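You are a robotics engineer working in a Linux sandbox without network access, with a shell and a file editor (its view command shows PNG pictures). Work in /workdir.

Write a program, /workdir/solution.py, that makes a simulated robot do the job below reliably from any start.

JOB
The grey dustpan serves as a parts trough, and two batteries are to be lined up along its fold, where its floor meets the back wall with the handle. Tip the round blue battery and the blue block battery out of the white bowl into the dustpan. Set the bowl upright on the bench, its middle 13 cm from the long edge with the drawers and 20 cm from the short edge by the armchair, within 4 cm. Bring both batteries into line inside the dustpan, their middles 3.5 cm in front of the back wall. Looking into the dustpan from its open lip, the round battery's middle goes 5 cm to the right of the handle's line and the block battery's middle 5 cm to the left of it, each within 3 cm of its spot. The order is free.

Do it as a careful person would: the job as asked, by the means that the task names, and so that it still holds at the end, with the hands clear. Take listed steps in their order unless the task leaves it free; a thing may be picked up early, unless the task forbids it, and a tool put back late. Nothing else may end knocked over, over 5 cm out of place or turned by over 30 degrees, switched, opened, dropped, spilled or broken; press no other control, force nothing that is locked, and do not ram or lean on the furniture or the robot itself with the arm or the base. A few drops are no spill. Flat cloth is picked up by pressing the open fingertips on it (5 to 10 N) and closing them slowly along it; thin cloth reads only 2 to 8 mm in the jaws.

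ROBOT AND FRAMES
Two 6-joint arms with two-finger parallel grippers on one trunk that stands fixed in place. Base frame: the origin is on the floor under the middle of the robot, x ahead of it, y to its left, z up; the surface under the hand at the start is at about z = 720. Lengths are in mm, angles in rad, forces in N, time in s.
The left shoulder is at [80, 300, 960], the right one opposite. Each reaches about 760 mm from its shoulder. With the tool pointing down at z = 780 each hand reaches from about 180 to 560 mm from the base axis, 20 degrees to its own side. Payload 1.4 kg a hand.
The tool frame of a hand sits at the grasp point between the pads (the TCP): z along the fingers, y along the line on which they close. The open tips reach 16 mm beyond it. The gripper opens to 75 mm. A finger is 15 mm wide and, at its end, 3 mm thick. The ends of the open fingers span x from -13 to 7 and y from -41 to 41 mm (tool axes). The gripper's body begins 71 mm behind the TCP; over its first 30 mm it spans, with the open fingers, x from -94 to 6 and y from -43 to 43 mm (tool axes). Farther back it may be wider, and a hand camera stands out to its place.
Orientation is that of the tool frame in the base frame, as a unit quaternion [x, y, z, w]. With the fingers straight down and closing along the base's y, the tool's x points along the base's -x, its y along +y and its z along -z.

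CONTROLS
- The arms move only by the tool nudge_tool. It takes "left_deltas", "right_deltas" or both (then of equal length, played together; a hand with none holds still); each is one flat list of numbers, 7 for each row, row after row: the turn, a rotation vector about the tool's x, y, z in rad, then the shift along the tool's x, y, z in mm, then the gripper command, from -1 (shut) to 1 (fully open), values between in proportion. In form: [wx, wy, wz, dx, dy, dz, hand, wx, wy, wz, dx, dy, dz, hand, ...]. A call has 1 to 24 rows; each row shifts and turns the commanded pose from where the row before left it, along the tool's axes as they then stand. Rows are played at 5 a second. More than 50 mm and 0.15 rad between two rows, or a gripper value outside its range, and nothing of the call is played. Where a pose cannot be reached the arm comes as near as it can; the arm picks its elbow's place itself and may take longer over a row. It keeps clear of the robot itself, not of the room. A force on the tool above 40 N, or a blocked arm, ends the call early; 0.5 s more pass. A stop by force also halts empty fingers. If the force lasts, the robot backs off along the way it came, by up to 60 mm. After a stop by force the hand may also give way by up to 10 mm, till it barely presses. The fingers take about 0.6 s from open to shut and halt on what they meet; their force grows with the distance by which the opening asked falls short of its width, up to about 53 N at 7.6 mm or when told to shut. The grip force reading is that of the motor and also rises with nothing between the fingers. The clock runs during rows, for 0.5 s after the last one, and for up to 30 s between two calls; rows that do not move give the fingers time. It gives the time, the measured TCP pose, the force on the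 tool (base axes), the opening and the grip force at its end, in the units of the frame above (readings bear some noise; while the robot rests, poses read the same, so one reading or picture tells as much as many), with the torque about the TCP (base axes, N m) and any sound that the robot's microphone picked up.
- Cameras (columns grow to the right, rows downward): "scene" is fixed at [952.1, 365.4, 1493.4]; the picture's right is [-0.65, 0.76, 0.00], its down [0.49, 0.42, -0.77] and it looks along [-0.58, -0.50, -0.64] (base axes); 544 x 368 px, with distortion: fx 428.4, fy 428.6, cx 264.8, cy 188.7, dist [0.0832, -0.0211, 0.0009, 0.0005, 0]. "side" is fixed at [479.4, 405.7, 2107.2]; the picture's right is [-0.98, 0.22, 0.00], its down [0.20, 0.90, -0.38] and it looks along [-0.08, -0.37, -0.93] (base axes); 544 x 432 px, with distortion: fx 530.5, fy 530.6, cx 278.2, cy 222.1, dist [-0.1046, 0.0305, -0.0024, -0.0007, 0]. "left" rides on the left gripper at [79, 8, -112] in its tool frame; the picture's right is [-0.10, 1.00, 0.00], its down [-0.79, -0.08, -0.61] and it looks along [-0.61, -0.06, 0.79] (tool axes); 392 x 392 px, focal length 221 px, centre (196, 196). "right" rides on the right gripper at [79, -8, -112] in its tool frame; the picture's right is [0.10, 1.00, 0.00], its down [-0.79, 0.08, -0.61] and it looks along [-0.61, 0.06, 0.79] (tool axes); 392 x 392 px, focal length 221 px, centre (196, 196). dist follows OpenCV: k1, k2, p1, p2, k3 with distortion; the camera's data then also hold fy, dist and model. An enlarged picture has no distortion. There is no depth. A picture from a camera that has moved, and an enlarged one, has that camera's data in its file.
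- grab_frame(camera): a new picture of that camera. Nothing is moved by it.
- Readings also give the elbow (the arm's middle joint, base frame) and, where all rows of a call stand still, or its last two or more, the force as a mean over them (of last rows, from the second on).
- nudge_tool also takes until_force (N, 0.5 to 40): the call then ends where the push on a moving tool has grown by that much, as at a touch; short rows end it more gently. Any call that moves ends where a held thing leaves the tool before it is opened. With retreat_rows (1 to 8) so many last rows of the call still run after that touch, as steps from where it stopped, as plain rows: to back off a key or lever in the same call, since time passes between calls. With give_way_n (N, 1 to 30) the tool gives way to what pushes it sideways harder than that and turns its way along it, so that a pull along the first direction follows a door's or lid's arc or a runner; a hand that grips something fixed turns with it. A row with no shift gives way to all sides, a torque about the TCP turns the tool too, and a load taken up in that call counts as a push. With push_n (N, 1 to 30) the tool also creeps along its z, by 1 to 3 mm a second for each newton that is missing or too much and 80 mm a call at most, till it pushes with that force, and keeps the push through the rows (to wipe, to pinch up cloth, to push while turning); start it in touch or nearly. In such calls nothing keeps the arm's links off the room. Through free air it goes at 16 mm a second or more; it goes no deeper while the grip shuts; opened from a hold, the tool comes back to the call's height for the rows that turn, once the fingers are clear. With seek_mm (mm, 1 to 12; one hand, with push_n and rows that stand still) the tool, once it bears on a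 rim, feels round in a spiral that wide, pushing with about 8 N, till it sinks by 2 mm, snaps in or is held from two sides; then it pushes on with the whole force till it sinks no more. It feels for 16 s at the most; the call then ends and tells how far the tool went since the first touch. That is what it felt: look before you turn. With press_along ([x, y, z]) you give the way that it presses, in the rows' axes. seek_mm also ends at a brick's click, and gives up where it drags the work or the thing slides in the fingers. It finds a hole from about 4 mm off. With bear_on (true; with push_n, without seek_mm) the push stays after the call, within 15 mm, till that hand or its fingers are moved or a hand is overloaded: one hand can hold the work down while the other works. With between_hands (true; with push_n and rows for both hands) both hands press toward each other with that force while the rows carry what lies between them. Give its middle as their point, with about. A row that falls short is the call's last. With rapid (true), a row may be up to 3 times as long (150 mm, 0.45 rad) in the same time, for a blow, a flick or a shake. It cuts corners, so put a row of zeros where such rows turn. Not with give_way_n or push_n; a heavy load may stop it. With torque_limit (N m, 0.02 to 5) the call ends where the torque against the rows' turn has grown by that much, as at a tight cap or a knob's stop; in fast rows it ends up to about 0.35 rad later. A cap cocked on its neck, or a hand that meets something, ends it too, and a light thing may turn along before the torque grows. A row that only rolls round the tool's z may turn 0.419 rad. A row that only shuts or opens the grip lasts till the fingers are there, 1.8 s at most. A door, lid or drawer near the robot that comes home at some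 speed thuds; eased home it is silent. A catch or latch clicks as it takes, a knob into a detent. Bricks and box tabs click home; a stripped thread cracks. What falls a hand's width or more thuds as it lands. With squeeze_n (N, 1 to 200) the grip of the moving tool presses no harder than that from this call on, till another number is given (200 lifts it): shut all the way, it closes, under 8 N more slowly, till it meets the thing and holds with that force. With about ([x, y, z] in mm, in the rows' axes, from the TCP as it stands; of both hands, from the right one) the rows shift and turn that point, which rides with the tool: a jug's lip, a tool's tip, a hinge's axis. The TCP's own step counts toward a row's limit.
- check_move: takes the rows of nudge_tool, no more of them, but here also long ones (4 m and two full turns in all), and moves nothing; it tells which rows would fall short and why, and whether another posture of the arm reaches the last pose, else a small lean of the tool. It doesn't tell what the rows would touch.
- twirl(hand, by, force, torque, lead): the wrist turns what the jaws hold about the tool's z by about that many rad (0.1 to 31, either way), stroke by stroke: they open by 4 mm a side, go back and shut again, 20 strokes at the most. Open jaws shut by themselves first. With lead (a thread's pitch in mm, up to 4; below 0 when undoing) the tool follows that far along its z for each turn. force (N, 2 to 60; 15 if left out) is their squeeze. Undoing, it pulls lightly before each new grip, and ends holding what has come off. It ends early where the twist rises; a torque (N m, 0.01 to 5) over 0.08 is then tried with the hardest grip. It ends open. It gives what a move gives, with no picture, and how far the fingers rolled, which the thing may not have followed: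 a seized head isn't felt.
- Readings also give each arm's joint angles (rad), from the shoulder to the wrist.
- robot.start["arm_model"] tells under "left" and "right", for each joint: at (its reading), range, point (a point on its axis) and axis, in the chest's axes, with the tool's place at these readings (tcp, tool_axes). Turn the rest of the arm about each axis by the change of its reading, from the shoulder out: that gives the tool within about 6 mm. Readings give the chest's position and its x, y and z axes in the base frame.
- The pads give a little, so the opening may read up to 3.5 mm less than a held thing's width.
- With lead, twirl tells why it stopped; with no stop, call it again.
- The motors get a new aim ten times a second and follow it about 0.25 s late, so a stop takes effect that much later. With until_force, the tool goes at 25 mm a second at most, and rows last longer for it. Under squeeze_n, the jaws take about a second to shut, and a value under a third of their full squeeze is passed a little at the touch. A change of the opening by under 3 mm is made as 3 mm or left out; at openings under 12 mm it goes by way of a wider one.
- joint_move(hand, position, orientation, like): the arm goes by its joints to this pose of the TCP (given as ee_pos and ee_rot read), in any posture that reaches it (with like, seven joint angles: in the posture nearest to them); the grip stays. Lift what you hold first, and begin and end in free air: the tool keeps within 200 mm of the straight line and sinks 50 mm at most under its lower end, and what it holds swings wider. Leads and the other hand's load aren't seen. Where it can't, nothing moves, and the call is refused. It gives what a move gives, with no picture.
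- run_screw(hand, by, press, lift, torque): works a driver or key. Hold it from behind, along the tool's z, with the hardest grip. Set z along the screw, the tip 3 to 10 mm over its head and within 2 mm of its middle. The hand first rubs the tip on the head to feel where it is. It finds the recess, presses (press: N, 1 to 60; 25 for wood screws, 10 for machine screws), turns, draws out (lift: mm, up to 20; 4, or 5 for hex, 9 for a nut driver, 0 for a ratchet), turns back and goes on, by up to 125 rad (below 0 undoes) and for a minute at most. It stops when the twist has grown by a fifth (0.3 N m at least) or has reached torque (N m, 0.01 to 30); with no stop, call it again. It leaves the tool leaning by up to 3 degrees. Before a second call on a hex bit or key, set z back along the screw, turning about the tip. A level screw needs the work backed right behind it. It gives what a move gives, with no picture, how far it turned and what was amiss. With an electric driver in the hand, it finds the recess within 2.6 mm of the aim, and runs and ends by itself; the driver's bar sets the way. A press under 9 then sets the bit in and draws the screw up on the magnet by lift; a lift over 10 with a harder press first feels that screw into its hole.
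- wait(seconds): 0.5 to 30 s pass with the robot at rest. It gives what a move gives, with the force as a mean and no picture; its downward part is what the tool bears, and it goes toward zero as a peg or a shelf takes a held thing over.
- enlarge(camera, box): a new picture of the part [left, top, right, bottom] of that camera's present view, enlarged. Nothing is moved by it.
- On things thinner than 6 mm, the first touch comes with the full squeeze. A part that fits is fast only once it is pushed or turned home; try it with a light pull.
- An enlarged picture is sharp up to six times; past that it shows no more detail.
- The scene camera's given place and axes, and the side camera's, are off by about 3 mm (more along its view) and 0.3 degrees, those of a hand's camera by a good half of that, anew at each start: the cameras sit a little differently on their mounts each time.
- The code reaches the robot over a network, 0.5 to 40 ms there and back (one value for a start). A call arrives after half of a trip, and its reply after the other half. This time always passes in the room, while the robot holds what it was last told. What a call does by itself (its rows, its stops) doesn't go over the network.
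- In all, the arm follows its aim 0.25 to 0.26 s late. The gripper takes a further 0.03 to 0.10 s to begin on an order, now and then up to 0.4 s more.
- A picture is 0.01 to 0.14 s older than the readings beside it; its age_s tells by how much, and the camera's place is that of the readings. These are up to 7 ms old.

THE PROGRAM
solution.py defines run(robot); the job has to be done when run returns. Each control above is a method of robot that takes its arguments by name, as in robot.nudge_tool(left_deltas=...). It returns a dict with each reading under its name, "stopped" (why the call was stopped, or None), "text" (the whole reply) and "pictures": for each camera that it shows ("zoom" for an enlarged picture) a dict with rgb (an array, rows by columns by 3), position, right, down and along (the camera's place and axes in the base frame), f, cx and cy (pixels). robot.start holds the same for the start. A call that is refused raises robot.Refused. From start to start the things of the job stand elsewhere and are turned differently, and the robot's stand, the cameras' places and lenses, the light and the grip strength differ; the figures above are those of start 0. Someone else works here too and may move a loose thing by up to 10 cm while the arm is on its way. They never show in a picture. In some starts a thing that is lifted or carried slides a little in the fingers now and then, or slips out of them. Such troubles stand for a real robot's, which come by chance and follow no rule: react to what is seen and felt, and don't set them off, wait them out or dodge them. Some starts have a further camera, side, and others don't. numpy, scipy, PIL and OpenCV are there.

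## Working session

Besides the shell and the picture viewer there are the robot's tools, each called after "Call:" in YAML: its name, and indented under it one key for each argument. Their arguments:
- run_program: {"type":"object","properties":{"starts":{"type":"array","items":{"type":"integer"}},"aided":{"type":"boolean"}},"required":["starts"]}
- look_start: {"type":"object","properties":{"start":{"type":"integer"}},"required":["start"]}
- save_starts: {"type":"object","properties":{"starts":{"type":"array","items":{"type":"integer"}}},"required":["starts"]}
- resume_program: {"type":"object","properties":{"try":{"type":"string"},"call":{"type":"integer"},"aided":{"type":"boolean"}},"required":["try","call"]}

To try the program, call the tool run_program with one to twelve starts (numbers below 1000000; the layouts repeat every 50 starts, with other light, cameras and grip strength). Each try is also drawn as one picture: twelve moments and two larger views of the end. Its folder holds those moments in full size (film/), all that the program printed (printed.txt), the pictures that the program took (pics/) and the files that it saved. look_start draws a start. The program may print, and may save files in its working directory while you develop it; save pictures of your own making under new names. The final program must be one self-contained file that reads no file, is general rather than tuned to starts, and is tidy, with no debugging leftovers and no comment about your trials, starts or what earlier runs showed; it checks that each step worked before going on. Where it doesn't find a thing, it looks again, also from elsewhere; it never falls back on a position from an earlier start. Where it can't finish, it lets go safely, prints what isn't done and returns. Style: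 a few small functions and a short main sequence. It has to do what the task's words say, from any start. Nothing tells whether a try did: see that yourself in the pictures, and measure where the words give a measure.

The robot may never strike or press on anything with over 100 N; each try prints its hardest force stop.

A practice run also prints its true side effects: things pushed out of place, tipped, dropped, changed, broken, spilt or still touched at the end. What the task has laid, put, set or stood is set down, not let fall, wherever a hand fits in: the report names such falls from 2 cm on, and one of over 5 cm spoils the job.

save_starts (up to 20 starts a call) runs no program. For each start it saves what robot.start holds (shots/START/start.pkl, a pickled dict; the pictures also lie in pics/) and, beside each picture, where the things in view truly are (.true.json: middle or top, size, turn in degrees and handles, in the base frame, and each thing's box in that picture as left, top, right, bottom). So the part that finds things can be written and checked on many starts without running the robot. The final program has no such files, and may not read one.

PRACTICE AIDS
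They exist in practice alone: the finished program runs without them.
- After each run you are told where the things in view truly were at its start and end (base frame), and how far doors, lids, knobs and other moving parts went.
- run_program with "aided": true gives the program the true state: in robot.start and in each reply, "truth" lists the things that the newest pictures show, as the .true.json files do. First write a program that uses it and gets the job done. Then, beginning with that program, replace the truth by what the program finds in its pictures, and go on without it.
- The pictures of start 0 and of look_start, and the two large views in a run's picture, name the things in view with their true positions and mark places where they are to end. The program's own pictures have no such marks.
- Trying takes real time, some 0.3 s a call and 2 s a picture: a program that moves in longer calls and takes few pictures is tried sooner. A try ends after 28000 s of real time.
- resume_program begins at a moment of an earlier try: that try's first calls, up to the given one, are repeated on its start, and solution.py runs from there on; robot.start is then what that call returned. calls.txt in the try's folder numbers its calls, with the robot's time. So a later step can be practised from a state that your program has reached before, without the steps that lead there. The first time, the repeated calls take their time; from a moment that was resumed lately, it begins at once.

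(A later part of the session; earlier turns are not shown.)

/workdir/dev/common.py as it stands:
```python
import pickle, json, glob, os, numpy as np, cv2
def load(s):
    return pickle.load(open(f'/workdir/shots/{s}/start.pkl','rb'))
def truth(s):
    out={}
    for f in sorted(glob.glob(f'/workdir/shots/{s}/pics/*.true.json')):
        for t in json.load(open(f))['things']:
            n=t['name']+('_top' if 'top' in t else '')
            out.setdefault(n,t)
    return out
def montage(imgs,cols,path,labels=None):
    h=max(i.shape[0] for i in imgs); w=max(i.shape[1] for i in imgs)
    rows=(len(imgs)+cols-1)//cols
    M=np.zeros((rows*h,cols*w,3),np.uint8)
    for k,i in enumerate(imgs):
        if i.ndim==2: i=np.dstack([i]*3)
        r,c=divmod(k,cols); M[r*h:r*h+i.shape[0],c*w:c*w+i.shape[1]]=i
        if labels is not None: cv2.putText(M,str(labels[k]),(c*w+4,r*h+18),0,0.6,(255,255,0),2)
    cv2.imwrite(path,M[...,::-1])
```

```bash
cd /workdir/dev && cat src/30_arms.py src/40_station.py src/50_bowl.py
```

```text
# ---------------------------------------------------------------- arms

SHOULDERS = {"left": np.array([60, 300, 960]), "right": np.array([60, -300, 960])}
TRAVEL_HEIGHT = BENCH + 140
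WRIST = np.array([-44, 0, -166.4])                        # in the tool's frame
FINGER = np.array([(16, -6, 3), (0, -15, 7), (-29, -40, 15), (-71, -94, 27)])   # z, least x, thickness
HAND_PARTS = [corners((-98, 8), (-75, 75), (-68, -118)), corners((-85, 40), (-45, 45), (-118, -270))]


def reach_margin(side, poses):
    """The least room that a joint has left with the tool at each pose; below zero it is out of reach."""
    axes = poses[..., :3, :3]
    x, y, z = np.moveaxis(poses[..., :3, 3] + axes @ WRIST - SHOULDERS[side], -1, 0)
    cos, sin = (x / np.hypot(x, y))[..., None], (y / np.hypot(x, y))[..., None]
    ahead, aside = cos * axes[..., 0, :] + sin * axes[..., 1, :], cos * axes[..., 1, :] - sin * axes[..., 0, :]
    pitch = np.arctan2(ahead[..., 2], axes[..., 2, 2]) % (2 * np.pi)
    out, up = np.hypot(x, y) - 20 - 74 * np.sin(pitch), z - 74 * np.cos(pitch)
    span = np.hypot(out, up)
    bend = 2 * np.arccos(np.minimum(span / 516, 1))
    forearm = np.arctan2(out, up) + 0.51 * bend + 0.24
    return np.min([(516 - span) / 100, 2.8 - bend, 1.536 - abs(pitch - forearm),
                   1.536 - abs(np.arcsin(aside[..., 2])), 2.06 - abs(np.arctan2(aside[..., 0], aside[..., 1]))], axis=0)


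def leaned(side, pose, pivot):
    """The pose, leaned toward the shoulder about the pivot by as little as brings it well within reach."""
    away = np.cross(pivot - SHOULDERS[side], (0, 0, 1))
    options = np.array([shift(*pivot) @ offset(np.eye(4), np.r_[0, 0, 0, angle * away / np.linalg.norm(away)])
                        @ shift(*-pivot) @ pose for angle in np.arange(0, 0.9, 0.1)])
    return options[np.minimum(reach_margin(side, options), 0.25).argmax()]


def finger_points(opening, side):
    """Points on the outline of one finger (side is 1 or -1), in the tool's frame."""
    return np.array([(x, side * (opening / 2 + y), z) for z in np.r_[16:-30:-4, -50, -71]
                     for x in np.linspace(np.interp(-z, -FINGER[:, 0], FINGER[:, 1]), 7, 7)
                     for y in (0, np.interp(-z, -FINGER[:, 0], FINGER[:, 2]))])


@lru_cache
def hand_points(opening):
    return np.vstack([finger_points(opening, 1), finger_points(opening, -1), *HAND_PARTS])


class Hand:
    """One arm. Its pose is the reading as corrected by its camera; its commands make up for the arm's sag."""

    def __init__(self, station, side):
        self.station, self.side = station, side
        self.drift, self.twist = np.eye(4), np.eye(4)
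        self.command, self.grip = self.read_pose, 1.0

    def read(self, name):
        return self.station.reading[f"{self.side}_{name}"]

    @property
    def read_pose(self):
        pose = shift(*self.read("ee_pos"))
        pose[:3, :3] = Rotation.from_quat(self.read("ee_rot")).as_matrix()
        return pose

    @property
    def pose(self):
        return self.drift @ self.read_pose @ self.twist

    def correct(self, true_pose):
        self.drift[:3, 3] = (true_pose - self.read_pose)[:3, 3]
        self.twist[:3, :3] = self.read_pose[:3, :3].T @ true_pose[:3, :3]

    def bodies(self):
        """Convex bodies that cover the hand and the arm."""
        pad, elbow = corners((-3, 3), (-3, 3), (-3, 3)), np.array(self.read("elbow"))
        fingers = [(finger_points(self.read("width"), side)[:, None] + pad).reshape(-1, 3) for side in (1, -1)]
        links = (SHOULDERS[self.side], elbow), (elbow, transform(self.pose, WRIST + (0, 0, -74)))
        return ([transform(self.pose, part) for part in fingers + HAND_PARTS]
                + [np.vstack([a + 13 * pad, b + 13 * pad]) for a, b in links])

    def play(self, rows):
        for first in range(0, len(rows), 24):
            deltas = {f"{self.side}_deltas": np.ravel(rows[first:first + 24]).tolist()}
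            reply = self.station.reading = self.station.robot.nudge_tool(**deltas)
            if reply["stopped"] or "out of reach" in reply["text"]:
                self.command = self.read_pose
                raise Trouble(reply["stopped"] or f"the {self.side} arm does not reach")

    def glide(self, path, pace=1.0):
        """Follow the poses once, aiming beyond them by as much as the hand now trails its command."""
        lag, rows = difference(self.pose, self.command), []
        for pose in path:
            for aim in between(self.command, offset(pose, lag), 30 * pace, 0.12 * pace):
                step = difference(np.eye(4), np.linalg.inv(self.command) @ aim)
                rows.append([*step[3:], *step[:3], self.grip])
                self.command = aim
        self.play(rows + [[0] * 6 + [self.grip]])

    def move(self, *path, pace=1.0, within=8.0):
        """Follow the poses and settle on the last one."""
        self.glide(path, pace)
        for _ in range(3):
            miss = np.linalg.norm(difference(self.pose, path[-1]) * (1, 1, 1, 100, 100, 100))
            if miss < within:
                return
            if miss > 45:
                raise Trouble(f"the {self.side} hand is held back")
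            self.glide(path[-1:], pace / 2)

    def travel(self, goal, within=8.0):
        """Go to the pose above everything on the bench, unwinding the wrist on the way if need be."""
        start, end = (leaned(self.side, pose, pose[:3, 3]) for pose in
                      (shift(z=max(TRAVEL_HEIGHT - pose[2, 3], 0)) @ pose for pose in (self.pose, goal)))
        middle = (start + end)[:3, 3] / 2
        direct = reach_margin(self.side, np.array(between(start, end, 30, 0.1))).min() > 0.05
        unwound = [] if direct else [leaned(self.side, shift(*middle) @ DOWN, middle)]
        self.move(start, *unwound, end if goal[2, 3] < TRAVEL_HEIGHT else goal, within=20)
        if goal[2, 3] < TRAVEL_HEIGHT:
            self.move(goal, within=within)

    def park(self):
        self.travel(shift(*SHOULDERS[self.side] + (240, 0, 10)) @ DOWN)

    def set_opening(self, opening):
        self.grip = float(np.clip(opening / 37.5 - 1, -1, 1))
        self.play([[0] * 6 + [self.grip]] * 2)


# ---------------------------------------------------------------- looking

VANTAGES = {"left": ((400, 300), (400, 100), (450, 380)), "right": ((450, -280), (450, -60), (450, -480))}


def lookout(side, target, heading=0.0, distance=300):
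    """A pose from which the hand's camera sees the target clear of the fingers."""
    in_tool = np.array([79 - 0.24 * distance, 0, 0.97 * distance - 112])
    return leaned(side, shift(*target) @ turn("z", heading) @ DOWN @ shift(*-in_tool), np.asarray(target, float))


class Station:
    """The robot, its last reading and the poses at which it last saw things."""

    def __init__(self, robot):
        self.robot, self.reading, self.known = robot, robot.start, {}
        self.hands = {side: Hand(self, side) for side in SHOULDERS}
        self.fixed_cameras = [camera for camera in robot.start["pictures"] if camera not in self.hands]

    def look(self, camera, box=None):
        reply = self.robot.enlarge(camera=camera, box=box) if box else self.robot.grab_frame(camera=camera)
        picture, hand = reply["pictures"]["zoom" if box else camera], self.hands.get(camera)
        view = View(picture, hand.read_pose, doubt=(4, 0.04)) if hand else View(picture)
        if hand:
            view.set_mount(hand.pose)
        for body in self.hands["left"].bodies() + self.hands["right"].bodies():
            view.hide(body)
        return view

    def spot(self, shape, camera):
        """Look for the shape with one camera and return the view that shows it, or None."""
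        view = self.look(camera)
        found = find(view, shape, self.known.get(shape.name))
        if not found:
            return None
        self.known[shape.name] = found.pose
        view.set_mount(found.mount)
        view.doubt = view.doubt / 10
        if camera in self.hands:
            self.hands[camera].correct(found.mount)
        return view

    def seek(self, shape, hand):
        """Search the whole bench for the shape, from one place after another."""
        self.known.pop(shape.name, None)
        cameras = [hand.side] if shape is CORNER else self.fixed_cameras + [hand.side]
        for x, y in VANTAGES[hand.side]:
            if any(self.spot(shape, camera) for camera in cameras[:-1]):
                return
            hand.travel(lookout(hand.side, (x, y, BENCH), distance=420))
            if self.spot(shape, hand.side):
                return
        raise Trouble(f"the {shape.name} is nowhere to be seen")

    def inspect(self, shape, hand):
        """Bring the hand's camera over the thing and return the view in which it was found."""
        if hand.grip < 1:
            hand.set_opening(75)
        for attempt in range(4):
            if shape.name not in self.known:
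                self.seek(shape, hand)
            aimed, (x, y, z, distance) = self.known[shape.name], shape.focus
            heading = heading_of(aimed) if shape is PAN else 0.0
            hand.travel(lookout(hand.side, transform(aimed, (x, y, z)), heading, distance + 25 * attempt))
            view = self.spot(shape, hand.side)
            if not view:
                del self.known[shape.name]
            elif apart(aimed, self.known[shape.name]) < 40:
                return view
        raise Trouble(f"the {shape.name} cannot be made out from above")


# ---------------------------------------------------------------- obstacles

def pan_boxes(pan):
    """Boxes that cover the dustpan's walls and handle, each as its frame and two opposite corners."""
    sides = [((start, y - 2, 0), (end, y + 2, top))
             for start, end, top in ((-4, 90, 49), (90, 130, 37), (130, 170, 26), (170, 205, 15)) for y in (-121, 121)]
    return [(pan, *box) for box in [((-4, -123, 0), (11, 123, 49)), ((-130, -12, 0), (4, 12, 64))] + sides]


def gaps(points, boxes):
    """How far each point lies beside and above each box."""
    beside, above = [], []
    for frame, low, high in boxes:
        local = transform(np.linalg.inv(frame), points)
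        beside.append(np.linalg.norm(np.maximum(np.maximum(low - local, local - high), 0)[:, :2], axis=1))
        above.append(local[:, 2] - high[2])
    return np.array(beside), np.array(above)


def clearance(points, boxes):
    return np.maximum(*gaps(points, boxes)).min()


def raised(poses, points, boxes, room):
    """The poses of a carried thing, each at the height where it just has room over the bench and the boxes."""
    heights = []
    for pose in poses:
        body = transform(pose, points)
        beside, above = gaps(body, boxes)
        heights.append(pose[2, 3] + room - above[beside < room].min(initial=body[:, 2].min() - BENCH - PAN_FLOOR))
    return np.array([shift(z=max(heights[max(i - 1, 0):i + 2]) - pose[2, 3]) @ pose for i, pose in enumerate(poses)])


# ---------------------------------------------------------------- the bowl

BOWL_POINTS = np.vstack([ring(radius, z, 24)[:, :3] for radius, z in [(15, 0), *BOWL_PROFILE]])
RIM = shift(85, 0, 61) @ turn("y", np.radians(20))        # on the rim, with z up along the wall
RIM_GRIPS = {way: RIM @ shift(z=-24) @ turn("z", -way * np.pi / 2) @ DOWN @ turn("y", -0.47) for way in (1, -1)}
SPINS = [turn("z", angle) for angle in np.arange(-np.pi, np.pi, np.pi / 12)]
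Route = namedtuple("Route", "grip start poses merit")


def backed_off(bowl, grip, distance):
    """The hand's pose when drawn back from its grip along the bowl's wall."""
    return bowl @ RIM @ shift(z=distance) @ np.linalg.inv(RIM) @ grip


def best_route(station, hand, options):
    """Of the options, each a grip and the bowl's stops, the one that leaves the arm the most room, or None."""
    boxes, routes = pan_boxes(station.known["dustpan"]), []
    armchair = (station.known["bench corner"], (-100, -30, 0), (1000, 500, 1000))
    for grip, stops in options:
        ends = np.array([backed_off(stop, grip, d) for stop in (stops[0], stops[-1]) for d in (0, 70) if stop[2, 2] > 0.99])
        if reach_margin(hand.side, np.vstack([ends, stops @ grip])).min() < 0.1:
            continue
        if clearance(np.vstack([transform(end, hand_points(40)) for end in ends]), boxes + [armchair]) < 8:
            continue
        poses = raised(stops[:1] + [pose for a, b in zip(stops, stops[1:]) for pose in between(a, b, 25, 0.12)],
                       BOWL_POINTS, boxes, room=16)
        margins = np.minimum(reach_margin(hand.side, np.vstack([ends, poses @ grip])), 0.35)
        if margins.min() > 0.1:
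            routes.append(Route(grip, stops[0], poses, margins.min() + margins.mean() - ends[:, 0, 3].mean() / 3000))
    return max(routes, key=lambda route: route.merit, default=None)


def tipped(pan, tilt, spin, skew):
    """The bowl tipped toward the back wall, its lowest rim over the middle of the dustpan."""
    tilted = turn("y", -np.radians(tilt))
    return pan @ shift(100) @ turn("z", skew) @ shift(-transform(tilted, (-86, 0, 61))[0]) @ tilted @ turn("z", spin)


def pouring_route(station, hand):
    bowl, pan = station.known["bowl"], station.known["dustpan"]
    for skews in ((0,), (-0.35, 0.35)):
        route = best_route(station, hand, [
            (grip, [bowl @ spin, tipped(pan, 25, way * late, skew), *(tipped(pan, t, -0.17 * way, skew) for t in (60, 100))])
            for (way, grip), spin, late, skew in product(RIM_GRIPS.items(), SPINS, (-0.17, 0.3, 0.8), skews)])
        if route:
            return route
    return None


def carrying_route(station, hand, place):
    return best_route(station, hand, [(grip, [station.known["bowl"] @ spin, place @ spin @ turn("z", extra)])
                                      for grip, spin, extra in product(RIM_GRIPS.values(), SPINS, (0, -0.5, 0.5))])


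def grip_bowl(station, hand, route):
    """Take the bowl by its rim where the route begins."""
    if not route:
        raise Trouble(f"the {hand.side} arm cannot carry the bowl there")
    hand.set_opening(40)
    hand.travel(backed_off(route.start, route.grip, 70), within=6)
    if not station.spot(BOWL, hand.side) or apart(route.start, station.known["bowl"]) > 25:
        raise Trouble("the bowl is no longer where it was")
    bowl = shift(*(station.known["bowl"] - route.start)[:3, 3]) @ route.start
    hand.move(backed_off(bowl, route.grip, 45), within=5)
    hand.move(bowl @ route.grip, pace=0.5, within=5)
    hand.set_opening(0)
    if not 1.5 < hand.read("width") < 12:
        let_go_of_bowl(hand, route.grip)
        raise Trouble("the fingers missed the rim")


def carry_bowl(hand, poses, grip):
    hand.move(poses[0] @ grip, pace=0.4, within=5)
    for first in range(1, len(poses), 3):
        hand.glide(poses[first:first + 3] @ grip, pace=0.6)


def let_go_of_bowl(hand, grip):
    bowl = hand.pose @ np.linalg.inv(grip)
    hand.set_opening(40)
    hand.move(backed_off(bowl, grip, 65), pace=0.6, within=20)


def set_bowl_down(station, hand, route):
    carry_bowl(hand, route.poses, route.grip)
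    place = shift(z=BENCH - route.poses[-1][2, 3]) @ route.poses[-1]
    hand.move(shift(z=8) @ place @ route.grip, pace=0.4, within=6)
    hand.glide([shift(z=-5) @ place @ route.grip], pace=0.2)
    station.known["bowl"] = shift(*place[:3, 3])
    let_go_of_bowl(hand, route.grip)


def handover_place(station):
    """A free place in line with the bowl's spot, as near the right arm as the dustpan allows."""
    boxes = pan_boxes(station.known["dustpan"]) + [(station.known["dustpan"], (0, -123, 0), (215, 123, 6))]
    x = transform(station.known["bench corner"], (*BOWL_SPOT, 0))[0]
    return next(on_bench((x, y, 0)) for y in range(20, 1000, 10) if clearance(np.array([[x, y, BENCH]]), boxes) > 105)


def move_bowl(station, hand, place):
    route = carrying_route(station, hand, place)
    grip_bowl(station, hand, route)
    set_bowl_down(station, hand, route)


def pour(station, hand, route):
    grip_bowl(station, hand, route)
    carry_bowl(hand, route.poses, route.grip)
    station.reading = station.robot.wait(seconds=1)
    stops = [route.poses[-1], shift(*45 * station.known["dustpan"][:3, 0]) @ route.poses[-1]]
    options = [(route.grip, stops + [handover_place(station) @ spin]) for spin in SPINS]
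    set_bowl_down(station, hand, best_route(station, hand, options))


def holds_battery(view, bowl):
    inside = transform(bowl, [(x, y, 15) for x, y in product(range(-60, 61, 3), repeat=2) if np.hypot(x, y) < 62])
    return (sample(view.blueness, view.project(inside)[None]) > 0.3).sum() > 15
```

```bash
cd /workdir/dev && cat src/60_batteries.py src/90_main.py tail.py lib.py
```

```text
# ---------------------------------------------------------------- seeing the batteries

RESTS = {"round": [(50, 14, 14)], "block": [(48, 26, 18), (48, 18, 26), (26, 18, 48)]}   # length, width, height
Battery = namedtuple("Battery", "name size pose score")   # pose: on the floor under its middle, x along it


@lru_cache
def skin(name, size):
    """Points on the battery's blue skin with their normals, scaled by area; and points along its edges."""
    if name == "round":
        hoop = ring(7, 0, 12)[:, [2, 0, 1]]
        points = np.vstack([hoop + (x, 0, 7) for x in np.arange(-23, 15, 4)])
        edges = [mirrored(((-25, 7, 7), (25, 7, 7)), ((15, 7, 7), (25, 7, 7)))] + [line((x, -6, 10), (x, 6, 10)) for x in (-25, 15, 25)]
        return points, np.tile(hoop * 2.1, (10, 1)), np.vstack(edges)
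    x, y, z = half = np.minimum(size, 44) / 2
    points, normals = [], []
    for normal in np.vstack([np.eye(3), -np.eye(3)[:2]]):
        counts = np.where(normal, 1, np.round(half / 2.2))
        face = corners(*((np.arange(n) + 0.5) * 2 / n - 1 for n in counts)) + normal
        points.append(face * half + (0, 0, z))
        normals.append(np.tile(normal * np.prod(np.where(normal, 1, 2 * half)) / len(face), (len(face), 1)))
    edges = mirrored(((-x, y, 2 * z), (x, y, 2 * z)), ((-x, 0, 2 * z), (-x, y, 2 * z)), ((x, 0, 2 * z), (x, y, 2 * z)))
    return np.vstack(points), np.vstack(normals), edges


def best_placing(view, votes, name, size, middles, yaws):
    """The placing of a battery that covers the most blue and whose edges lie best on the picture's."""
    points, normals, edges = skin(name, size)
    sight = view.eye[:3, 3] - middles
    options = []
    for turned in (turn("z", yaw) for yaw in yaws):
        areas = np.maximum(sight / np.linalg.norm(sight, axis=1, keepdims=True) @ transform(turned, normals).T, 0)
        scores = (areas * sample(votes, view.project(middles[:, None] + transform(turned, points)))).sum(1)
        scores += 300 * alignment(view, middles[:, None] + transform(turned, edges[:, :3]), transform(turned, edges[:, 3:]))
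        options.append(Battery(name, size, shift(*middles[scores.argmax()]) @ turned, scores.max()))
    return max(options, key=lambda battery: battery.score)


def refined(view, votes, battery):
    for mm, rad in ((2, 0.08), (0.7, 0.03)):
        steps = np.arange(-2, 3)
        middles = battery.pose[:3, 3] + corners(steps * mm, steps * mm, [0])
        yaws = heading_of(battery.pose) + steps * rad
        if battery.name == "round":     # the bare end may be either one
            middles, yaws = np.vstack([middles, middles - 10 * battery.pose[:3, 0]]), np.r_[yaws, yaws + np.pi]
        battery = best_placing(view, votes, battery.name, battery.size, middles, yaws)
    return battery


def without(view, votes, battery):
    outline = view.project(transform(battery.pose, skin(battery.name, battery.size)[0]))
    return cv2.fillConvexPoly(votes.copy(), cv2.convexHull(outline.round().astype(np.int32)), -0.4)


def find_batteries(view, around, reach):
    """The two batteries that best explain the blue within reach of the point on the dustpan's floor."""
    votes = np.clip((view.blueness - np.median(view.blueness) - 0.16) / 0.08, -0.7, 1) * view.free
    votes = cv2.GaussianBlur(votes, (0, 0), 2)
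    steps = np.arange(-reach, reach + 1, 5)
    grid = around + corners(steps, steps, [0])
    grid = grid[sample(cv2.dilate(votes, np.ones((9, 9))), view.project(grid + (0, 0, 16))[:, None])[:, 0] > 0.5]

    def best(name, votes, sizes):
        return max((refined(view, votes, best_placing(view, votes, name, size, grid, np.arange(0, np.pi, np.pi / 14)))
                    for size in sizes), key=lambda battery: battery.score)

    pairs = []
    for name, size in [(name, size) for name in RESTS for size in RESTS[name]] if len(grid) else []:
        first, other = best(name, votes, [size]), "block" if name == "round" else "round"
        second = best(other, without(view, votes, first), RESTS[other])
        first = refined(view, without(view, votes, second), first)
        pairs.append((first, refined(view, without(view, votes, first), second)))
    pair = max(pairs, key=lambda pair: sum(max(battery.score, 0) for battery in pair), default=())
    return {battery.name: battery for battery in pair if battery.score > 0.3 * battery.size[0] * battery.size[1]}


# ---------------------------------------------------------------- the job

def survey(station):
    left, right = station.hands["left"], station.hands["right"]
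    station.seek(CORNER, left)
    left.park()
    station.seek(BOWL, right)
    station.inspect(PAN, right)
    return True


def tip_batteries(station):
    left, right = station.hands["left"], station.hands["right"]
    if not holds_battery(station.inspect(BOWL, right), station.known["bowl"]):
        return True
    route = pouring_route(station, right)
    if route:
        pour(station, right, route)
    else:
        right.park()
        station.inspect(BOWL, left)
        move_bowl(station, left, handover_place(station))
        left.park()
    return False


def put_bowl_away(station):
    """The bowl's way to its spot is measured within one picture, so that the camera's own error drops out."""
    left = station.hands["left"]
    seen = find(station.inspect(CORNER, left), BOWL, station.known.get("bowl"))
    spot = station.known["bench corner"] @ shift(*BOWL_SPOT)
    if seen and apart(spot, seen.pose) < 18:
        return True
    station.inspect(BOWL, left)
    if seen and apart(seen.pose, station.known["bowl"]) < 30:
        spot = shift(*(station.known["bowl"] - seen.pose)[:3, 3]) @ spot
    move_bowl(station, left, spot)
    return False


def accomplish(station, step, rounds):
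    """Repeat the step until it finds its goal reached."""
    for _ in range(rounds):
        try:
            if step(station):
                return True
        except Trouble as trouble:
            print(f"{step.__name__}: {trouble}")
    return False


def run(robot):
    station = Station(robot)
    for hand in station.hands.values():
        hand.park()
    for step in (survey, tip_batteries, put_bowl_away):
        if not accomplish(station, step, 4):
            print("Not done:", step.__name__)
        if step is tip_batteries: station.hands["right"].park()
    station.hands["left"].park()
    collect(station)


# ==== development only
import pickle, time, traceback
LOG, TXT, STATE = [], [], {}
np.set_printoptions(suppress=True, linewidth=200)
def note(*a): TXT.append(' '.join(str(x) for x in a))
def true_things(r):
    return {t['name']: t for t in r.get('truth', []) if 'centre' in t}
def true_pose(t):
    a = np.radians(t['yaw']); c = t['centre']
    return on_bench((c[0] - 43.4 * np.cos(a), c[1] - 43.4 * np.sin(a), a)) if t['name'] == 'dustpan' else on_bench((c[0], c[1], a))
def brief(r):
    return ' '.join('%s(%d,%d,%d|%d,%d)' % (k[:3], *t['centre'], t['yaw'], t['tilt']) for k, t in true_things(r).items() if k in ('bowl', 'dustpan', 'aa battery', 'block battery'))
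def wrap_method(cls, name, after):
    old = getattr(cls, name)
    def new(self, *a, **k):
        try: out = old(self, *a, **k)
        except Trouble as e:
            note('  !!', name, e); raise
        after(self, out, *a, **k); return out
    setattr(cls, name, new)
def after_look(s, v, camera, box=None):
    LOG.append(dict(camera=camera, box=box, picture=v.picture, mount=v.mount.copy(), on_mount=v.on_mount, doubt=v.doubt, free=v.free, known=dict(s.known), tag=STATE.get('tag'), truth=true_things(STATE['pic']),
                    reading={k: x for k, x in s.reading.items() if k not in ('pictures', 'text')}))
    note('#%d look' % (len(LOG) - 1), camera, box or '', 't=%.0f' % STATE['pic'].get('time', -1), brief(STATE['pic']))
def after_spot(s, v, shape, camera):
    if not v: return note('   spot', shape.name, 'NOT FOUND')
    t = true_things(STATE['pic']).get(shape.name); p = s.known[shape.name]; h = s.hands.get(camera)
    LOG[-1].update(fit_mount=v.mount.copy(), shape=shape.name, fit_pose=p)
    note('   spot', shape.name, p[:2, 3].round(), np.degrees(heading_of(p)).round(1), 'err', (p - true_pose(t))[:2, 3].round() if t else '', np.round(STATE['fit'][2:], 2),
         *(('drift', h.drift[:3, 3].round(), 'twist', np.degrees(Rotation.from_matrix(h.twist[:3, :3]).as_rotvec()).round(1)) if h else ()))
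def after_glide(h, out, path, pace=1):
    e = difference(path[-1], h.pose); l = difference(h.command, h.read_pose)
    note('      %s t=%.1f' % (h.side[0], h.station.reading['time']), path[-1][:3, 3].round(), 'err', e[:3].round(), np.degrees(e[3:]).round(), 'lag', l[:3].round(), 'F', np.round(h.read('contact_force')), 'w', h.read('width'), 'm %.2f' % reach_margin(h.side, h.read_pose),
         *[x for x in h.station.reading['text'].split('\n') if 'sound' in x or 'thud' in x])
wrap_method(Station, 'look', after_look); wrap_method(Station, 'spot', after_spot); wrap_method(Hand, 'glide', after_glide)
wrap_method(Hand, 'set_opening', lambda h, out, o: note('      open', round(o), '->', h.read('width')))
def traced(f):
    def g(*a, **k):
        STATE['tag'] = f.__name__; note('>', f.__name__); return f(*a, **k)
    g.__name__ = f.__name__; return g
for n in ('survey tip_batteries put_bowl_away grip_bowl carry_bowl set_bowl_down let_go_of_bowl line_up take_battery place_battery').split():
    if n in globals(): globals()[n] = traced(globals()[n])
_find = find
def find(*a):
    STATE['fit'] = _find(*a); return STATE['fit']
def collect(station):
    right = station.hands['right']
    v = station.inspect(PAN, right); p = station.known['dustpan']
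    def zoom(v, at, half):
        u = v.project(transform(p, at)); x, y = np.clip(u, half, 392 - half).astype(int).tolist(); station.look('right', [x - half, y - half, x + half, y + half])
    zoom(v, (70, 0, 5), 75)
    right.travel(lookout('right', transform(p, (50, 0, 0)), heading_of(p), 310) @ np.eye(4))
    t = transform(p, (50, 0, 0))
    pose = p @ shift(50) @ turn('y', 0.45) @ DOWN @ shift(-(79 - 0.24 * 240), 0, -(0.97 * 240 - 112))
    right.travel(leaned('right', pose, t)); v = station.spot(PAN, 'right') or station.look('right'); zoom(v, (60, 0, 5), 90)
class Spy:
    def __init__(s, r): s.r = r
    def __getattr__(s, n):
        f = getattr(s.r, n)
        if n not in ('grab_frame', 'enlarge'): return f
        def g(**k):
            STATE['pic'] = f(**k); return STATE['pic']
        return g
_run = run
def run(robot):
    robot = Spy(robot)
    t0 = time.process_time()
    try: _run(robot)
    except Exception: note(traceback.format_exc()); print(traceback.format_exc()[-600:])
    finally:
        note('cpu', time.process_time() - t0)
        pickle.dump(LOG, open('log.pkl', 'wb')); open('log.txt', 'w').write('\n'.join(TXT) + '\n')
import glob,sys
sys.path.insert(0,'/workdir/dev')
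from common import load,truth,montage,pickle,json,os
for f in sorted(glob.glob('/workdir/dev/src/*.py')): exec(compile(open(f).read(),f,'exec'))
np.set_printoptions(suppress=True,linewidth=200,precision=2)
def true_places(t):
    a=np.radians(t['dustpan']['yaw']); c=t['dustpan']['centre']
    d=np.round((np.array(c[:2])-(460,-258))/50)*50
    return {'dustpan':np.array([c[0]-43.4*np.cos(a),c[1]-43.4*np.sin(a),a]),'bowl':np.array([*t['bowl']['centre'][:2],0]),'bench corner':np.array([320+d[0],480+d[1],0])}
def paint(view,pts,mount=None,col=(255,0,0),im=None):
    if im is None: im=view.picture['rgb'].copy(); im[view.free==0]=im[view.free==0]//2+np.uint8([0,40,0])
    for u in view.project(pts,mount):
        if abs(u).max()<5000: cv2.circle(im,tuple(u.round().astype(int).tolist()),1,col,-1)
    return im
def logs(run):
    return pickle.load(open(glob.glob(f'/workdir/runs/{run}/log.pkl')[0],'rb'))
def view_of(e,fitted=False):
    v=View(e['picture']); v.on_mount=e['on_mount']; v.doubt=e['doubt']; v.free=e['free']; v.set_mount(e.get('fit_mount',e['mount']) if fitted else e['mount']); return v
def true_pose(t):
    a=np.radians(t['yaw']); c=t['centre']
    return on_bench((c[0]-43.4*np.cos(a),c[1]-43.4*np.sin(a),a)) if t['name']=='dustpan' else on_bench((c[0],c[1],a))
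SH={s.name:s for s in (PAN,BOWL,CORNER)}
```

```bash
cd /workdir && ls runs runs/009_start2 | head -40; cat runs/009_start2/log.txt | tail -30 | cut -c1-220; tail -22 runs/009_start2/calls.txt | cut -c1-120; cat dev/t10.py
```

```text
runs:
003_start2
004_start2
005_start2
005_start3
005_start5
005_start9
006_start2
007_start0
008_start1
009_start2
009_start3
009_start32
009_start4
009_start5
009_start6
009_start8
009_start9

runs/009_start2:
calls.txt
film
film.png
log.pkl
log.txt
pics
printed.txt
solution.py
      open 0 -> 4.2
> set_bowl_down
> carry_bowl
      l t=137.6 [387. 252. 778.] err [-2. -0. -7.] [-0.  1. -0.] lag [ 6.  1. -2.] F [ 2.  0. -2.] w 4.2 m 0.50
      l t=138.7 [387. 252. 778.] err [-12.  -0.  -5.] [ 0.  2. -0.] lag [-7.  0. -6.] F [ 2.  1. -4.] w 4.2 m 0.48
      l t=140.0 [387. 252. 778.] err [-8.  0. -3.] [-0.  1.  0.] lag [-15.   1. -10.] F [-1.  0. -3.] w 4.2 m 0.48
      l t=141.1 [387. 252. 778.] err [ 2. -1.  2.] [-0. -0.  0.] lag [-12.   0.  -8.] F [-1. -0. -0.] w 4.2 m 0.49
      l t=142.2 [374. 270. 778.] err [ 5. -0.  0.] [-0. -0.  0.] lag [-8. -0. -7.] F [ 4. -1. -6.] w 3.1 m 0.45
      l t=143.3 [374. 270. 766.] err [-0.  1.  5.] [ 0. -0.  0.] lag [-8.  1. -2.] F [-0. -1.  1.] w 3.1 m 0.44
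      l t=144.9 [374. 270. 753.] err [13. -1.  9.] [ 0. -3. -0.] lag [5. 0. 7.] F [-3. -1.  7.] w 3.1 m 0.43
> let_go_of_bowl
      open 40 -> 40.2
      l t=147.5 [362. 264. 822.] err [-1. -0. -4.] [-0.  1. -0.] lag [2. 1. 0.] F [ 2.  1. -1.] w 40.2 m 0.39
> put_bowl_away
      open 75 -> 74.9
      l t=152.3 [ 332.  300. 1005.] err [-1. -3.  0.] [ 0. -2. -0.] lag [-1. -2. -1.] F [-3. -1. -2.] w 74.9 m 0.33
#13 look left  t=-1 bow(457,283,751|32,0) dus(460,-258,752|90,0) aa (491,-221,731|-104,71) blo(456,-216,737|90,90)
   spot bench corner [324. 492.] -1.7 err  [ 0.94  0.79 13.24] drift [0. 0. 5.] twist [ 1.2 -0.3 -0.7]
      l t=153.8 [300. 300. 970.] err [2. 2. 3.] [ 0. -1.  1.] lag [ 2. -0.  3.] F [-0.  1.  0.] w 74.9 m 0.26
      r t=157.3 [ 457. -228.  909.] err [-4. -3.  3.] [ 2. -1. -0.] lag [-1. -2.  1.] F [-4. -2. -1.] w 74.9 m 0.34
#14 look right  t=-1 bow(457,283,751|32,0) dus(460,-258,752|90,0) aa (491,-221,731|-104,71) blo(456,-216,737|90,90)
   spot dustpan [ 459. -304.] 88.7 err [-1. -3.] [0.86 0.56 5.16] drift [-0.  0.  5.] twist [ 1.1  1.3 -2.1]
#15 look right [117, 23, 267, 173] t=-1 bow(457,283,751|32,0) dus(460,-258,752|90,0) aa (491,-221,731|-104,71) blo(456,-216,737|90,90)
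      r t=158.6 [ 461. -249.  909.] err [ 1.  2. -0.] [ 0. -0.  1.] lag [0. 0. 1.] F [1. 1. 0.] w 74.9 m 0.33
      r t=160.3 [ 462. -182.  860.] err [-0.  3.  1.] [0. 1. 0.] lag [-0.  3.  1.] F [-8. -6.  0.] w 74.9 m 0.30
      r t=161.4 [ 462. -182.  819.] err [-1. -1.  1.] [-1. -0. -0.] lag [-1.  3.  2.] F [-6. -3.  2.] w 74.9 m 0.27
#16 look right  t=-1 bow(457,283,751|32,0) dus(460,-258,752|90,0) aa (491,-221,731|-104,71) blo(456,-216,737|90,90)
   spot dustpan [ 455. -304.] 89.0 err [-5. -3.] [0.95 0.4  6.  ] drift [0. 0. 9.] twist [ 0.5  0.7 -2.4]
#17 look right [105, 19, 285, 199] t=-1 bow(457,283,751|32,0) dus(460,-258,752|90,0) aa (491,-221,731|-104,71) blo(456,-216,737|90,90)
cpu 7.292489211
91 136.4 s nudge_tool
92 137.6 s nudge_tool
93 138.7 s nudge_tool
94 140.0 s nudge_tool
95 141.1 s nudge_tool
96 142.2 s nudge_tool
97 143.3 s nudge_tool
98 144.9 s nudge_tool
99 146.0 s nudge_tool
100 147.5 s nudge_tool
101 148.6 s nudge_tool
102 152.3 s nudge_tool
103 152.3 s grab_frame
104 153.8 s nudge_tool
105 157.3 s nudge_tool
106 157.3 s grab_frame
107 157.4 s enlarge
108 158.6 s nudge_tool
109 160.3 s nudge_tool
110 161.4 s nudge_tool
111 161.4 s grab_frame
112 161.5 s enlarge
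from lib import *
import time
ims=[];lab=[];t0=time.time();n=0
only=sys.argv[2:] 
for r in sorted(glob.glob('/workdir/runs/%s*'%sys.argv[1])):
    L=logs(r.split('/')[-1])
    for i,e in enumerate(L):
        if not e['box']: continue
        v=view_of(e); pan=e['known']['dustpan']; TP=true_pose(e['truth']['dustpan']); n+=1
        B=find_batteries(v,transform(pan,(90,0,PAN_FLOOR)),130); o=[]
        votes=np.clip((v.blueness-np.median(v.blueness)-.16)/.08,-.7,1)
        im=v.picture['rgb'].copy(); im[...,0]=np.maximum(im[...,0],((votes+.7)/1.7*130).astype(np.uint8))
        for k,tn in(('round','aa battery'),('block','block battery')):
            t=e['truth'].get(tn); b=B.get(k)
            if not b: o.append(k+' none'); continue
            im=paint(v,transform(b.pose,skin(k,b.size)[2][:,:3]),im=im,col=(255,255,0) if k=='round' else (0,255,0))
            if t:
                d=(np.linalg.inv(pan)@b.pose)[:2,3]-transform(np.linalg.inv(TP),t['centre'])[:2]
                o.append('%s %s d=%s dz=%.0f s=%.0f'%(k,b.size,d.round(1),723.5+b.size[2]/2-t['centre'][2],b.score))
        print(r[14:],i,*o); ims.append(im); lab.append(r.split('start')[-1]+'#%d'%i)
print((time.time()-t0)/n)
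montage(ims[:16],4,'a.png',lab)
```

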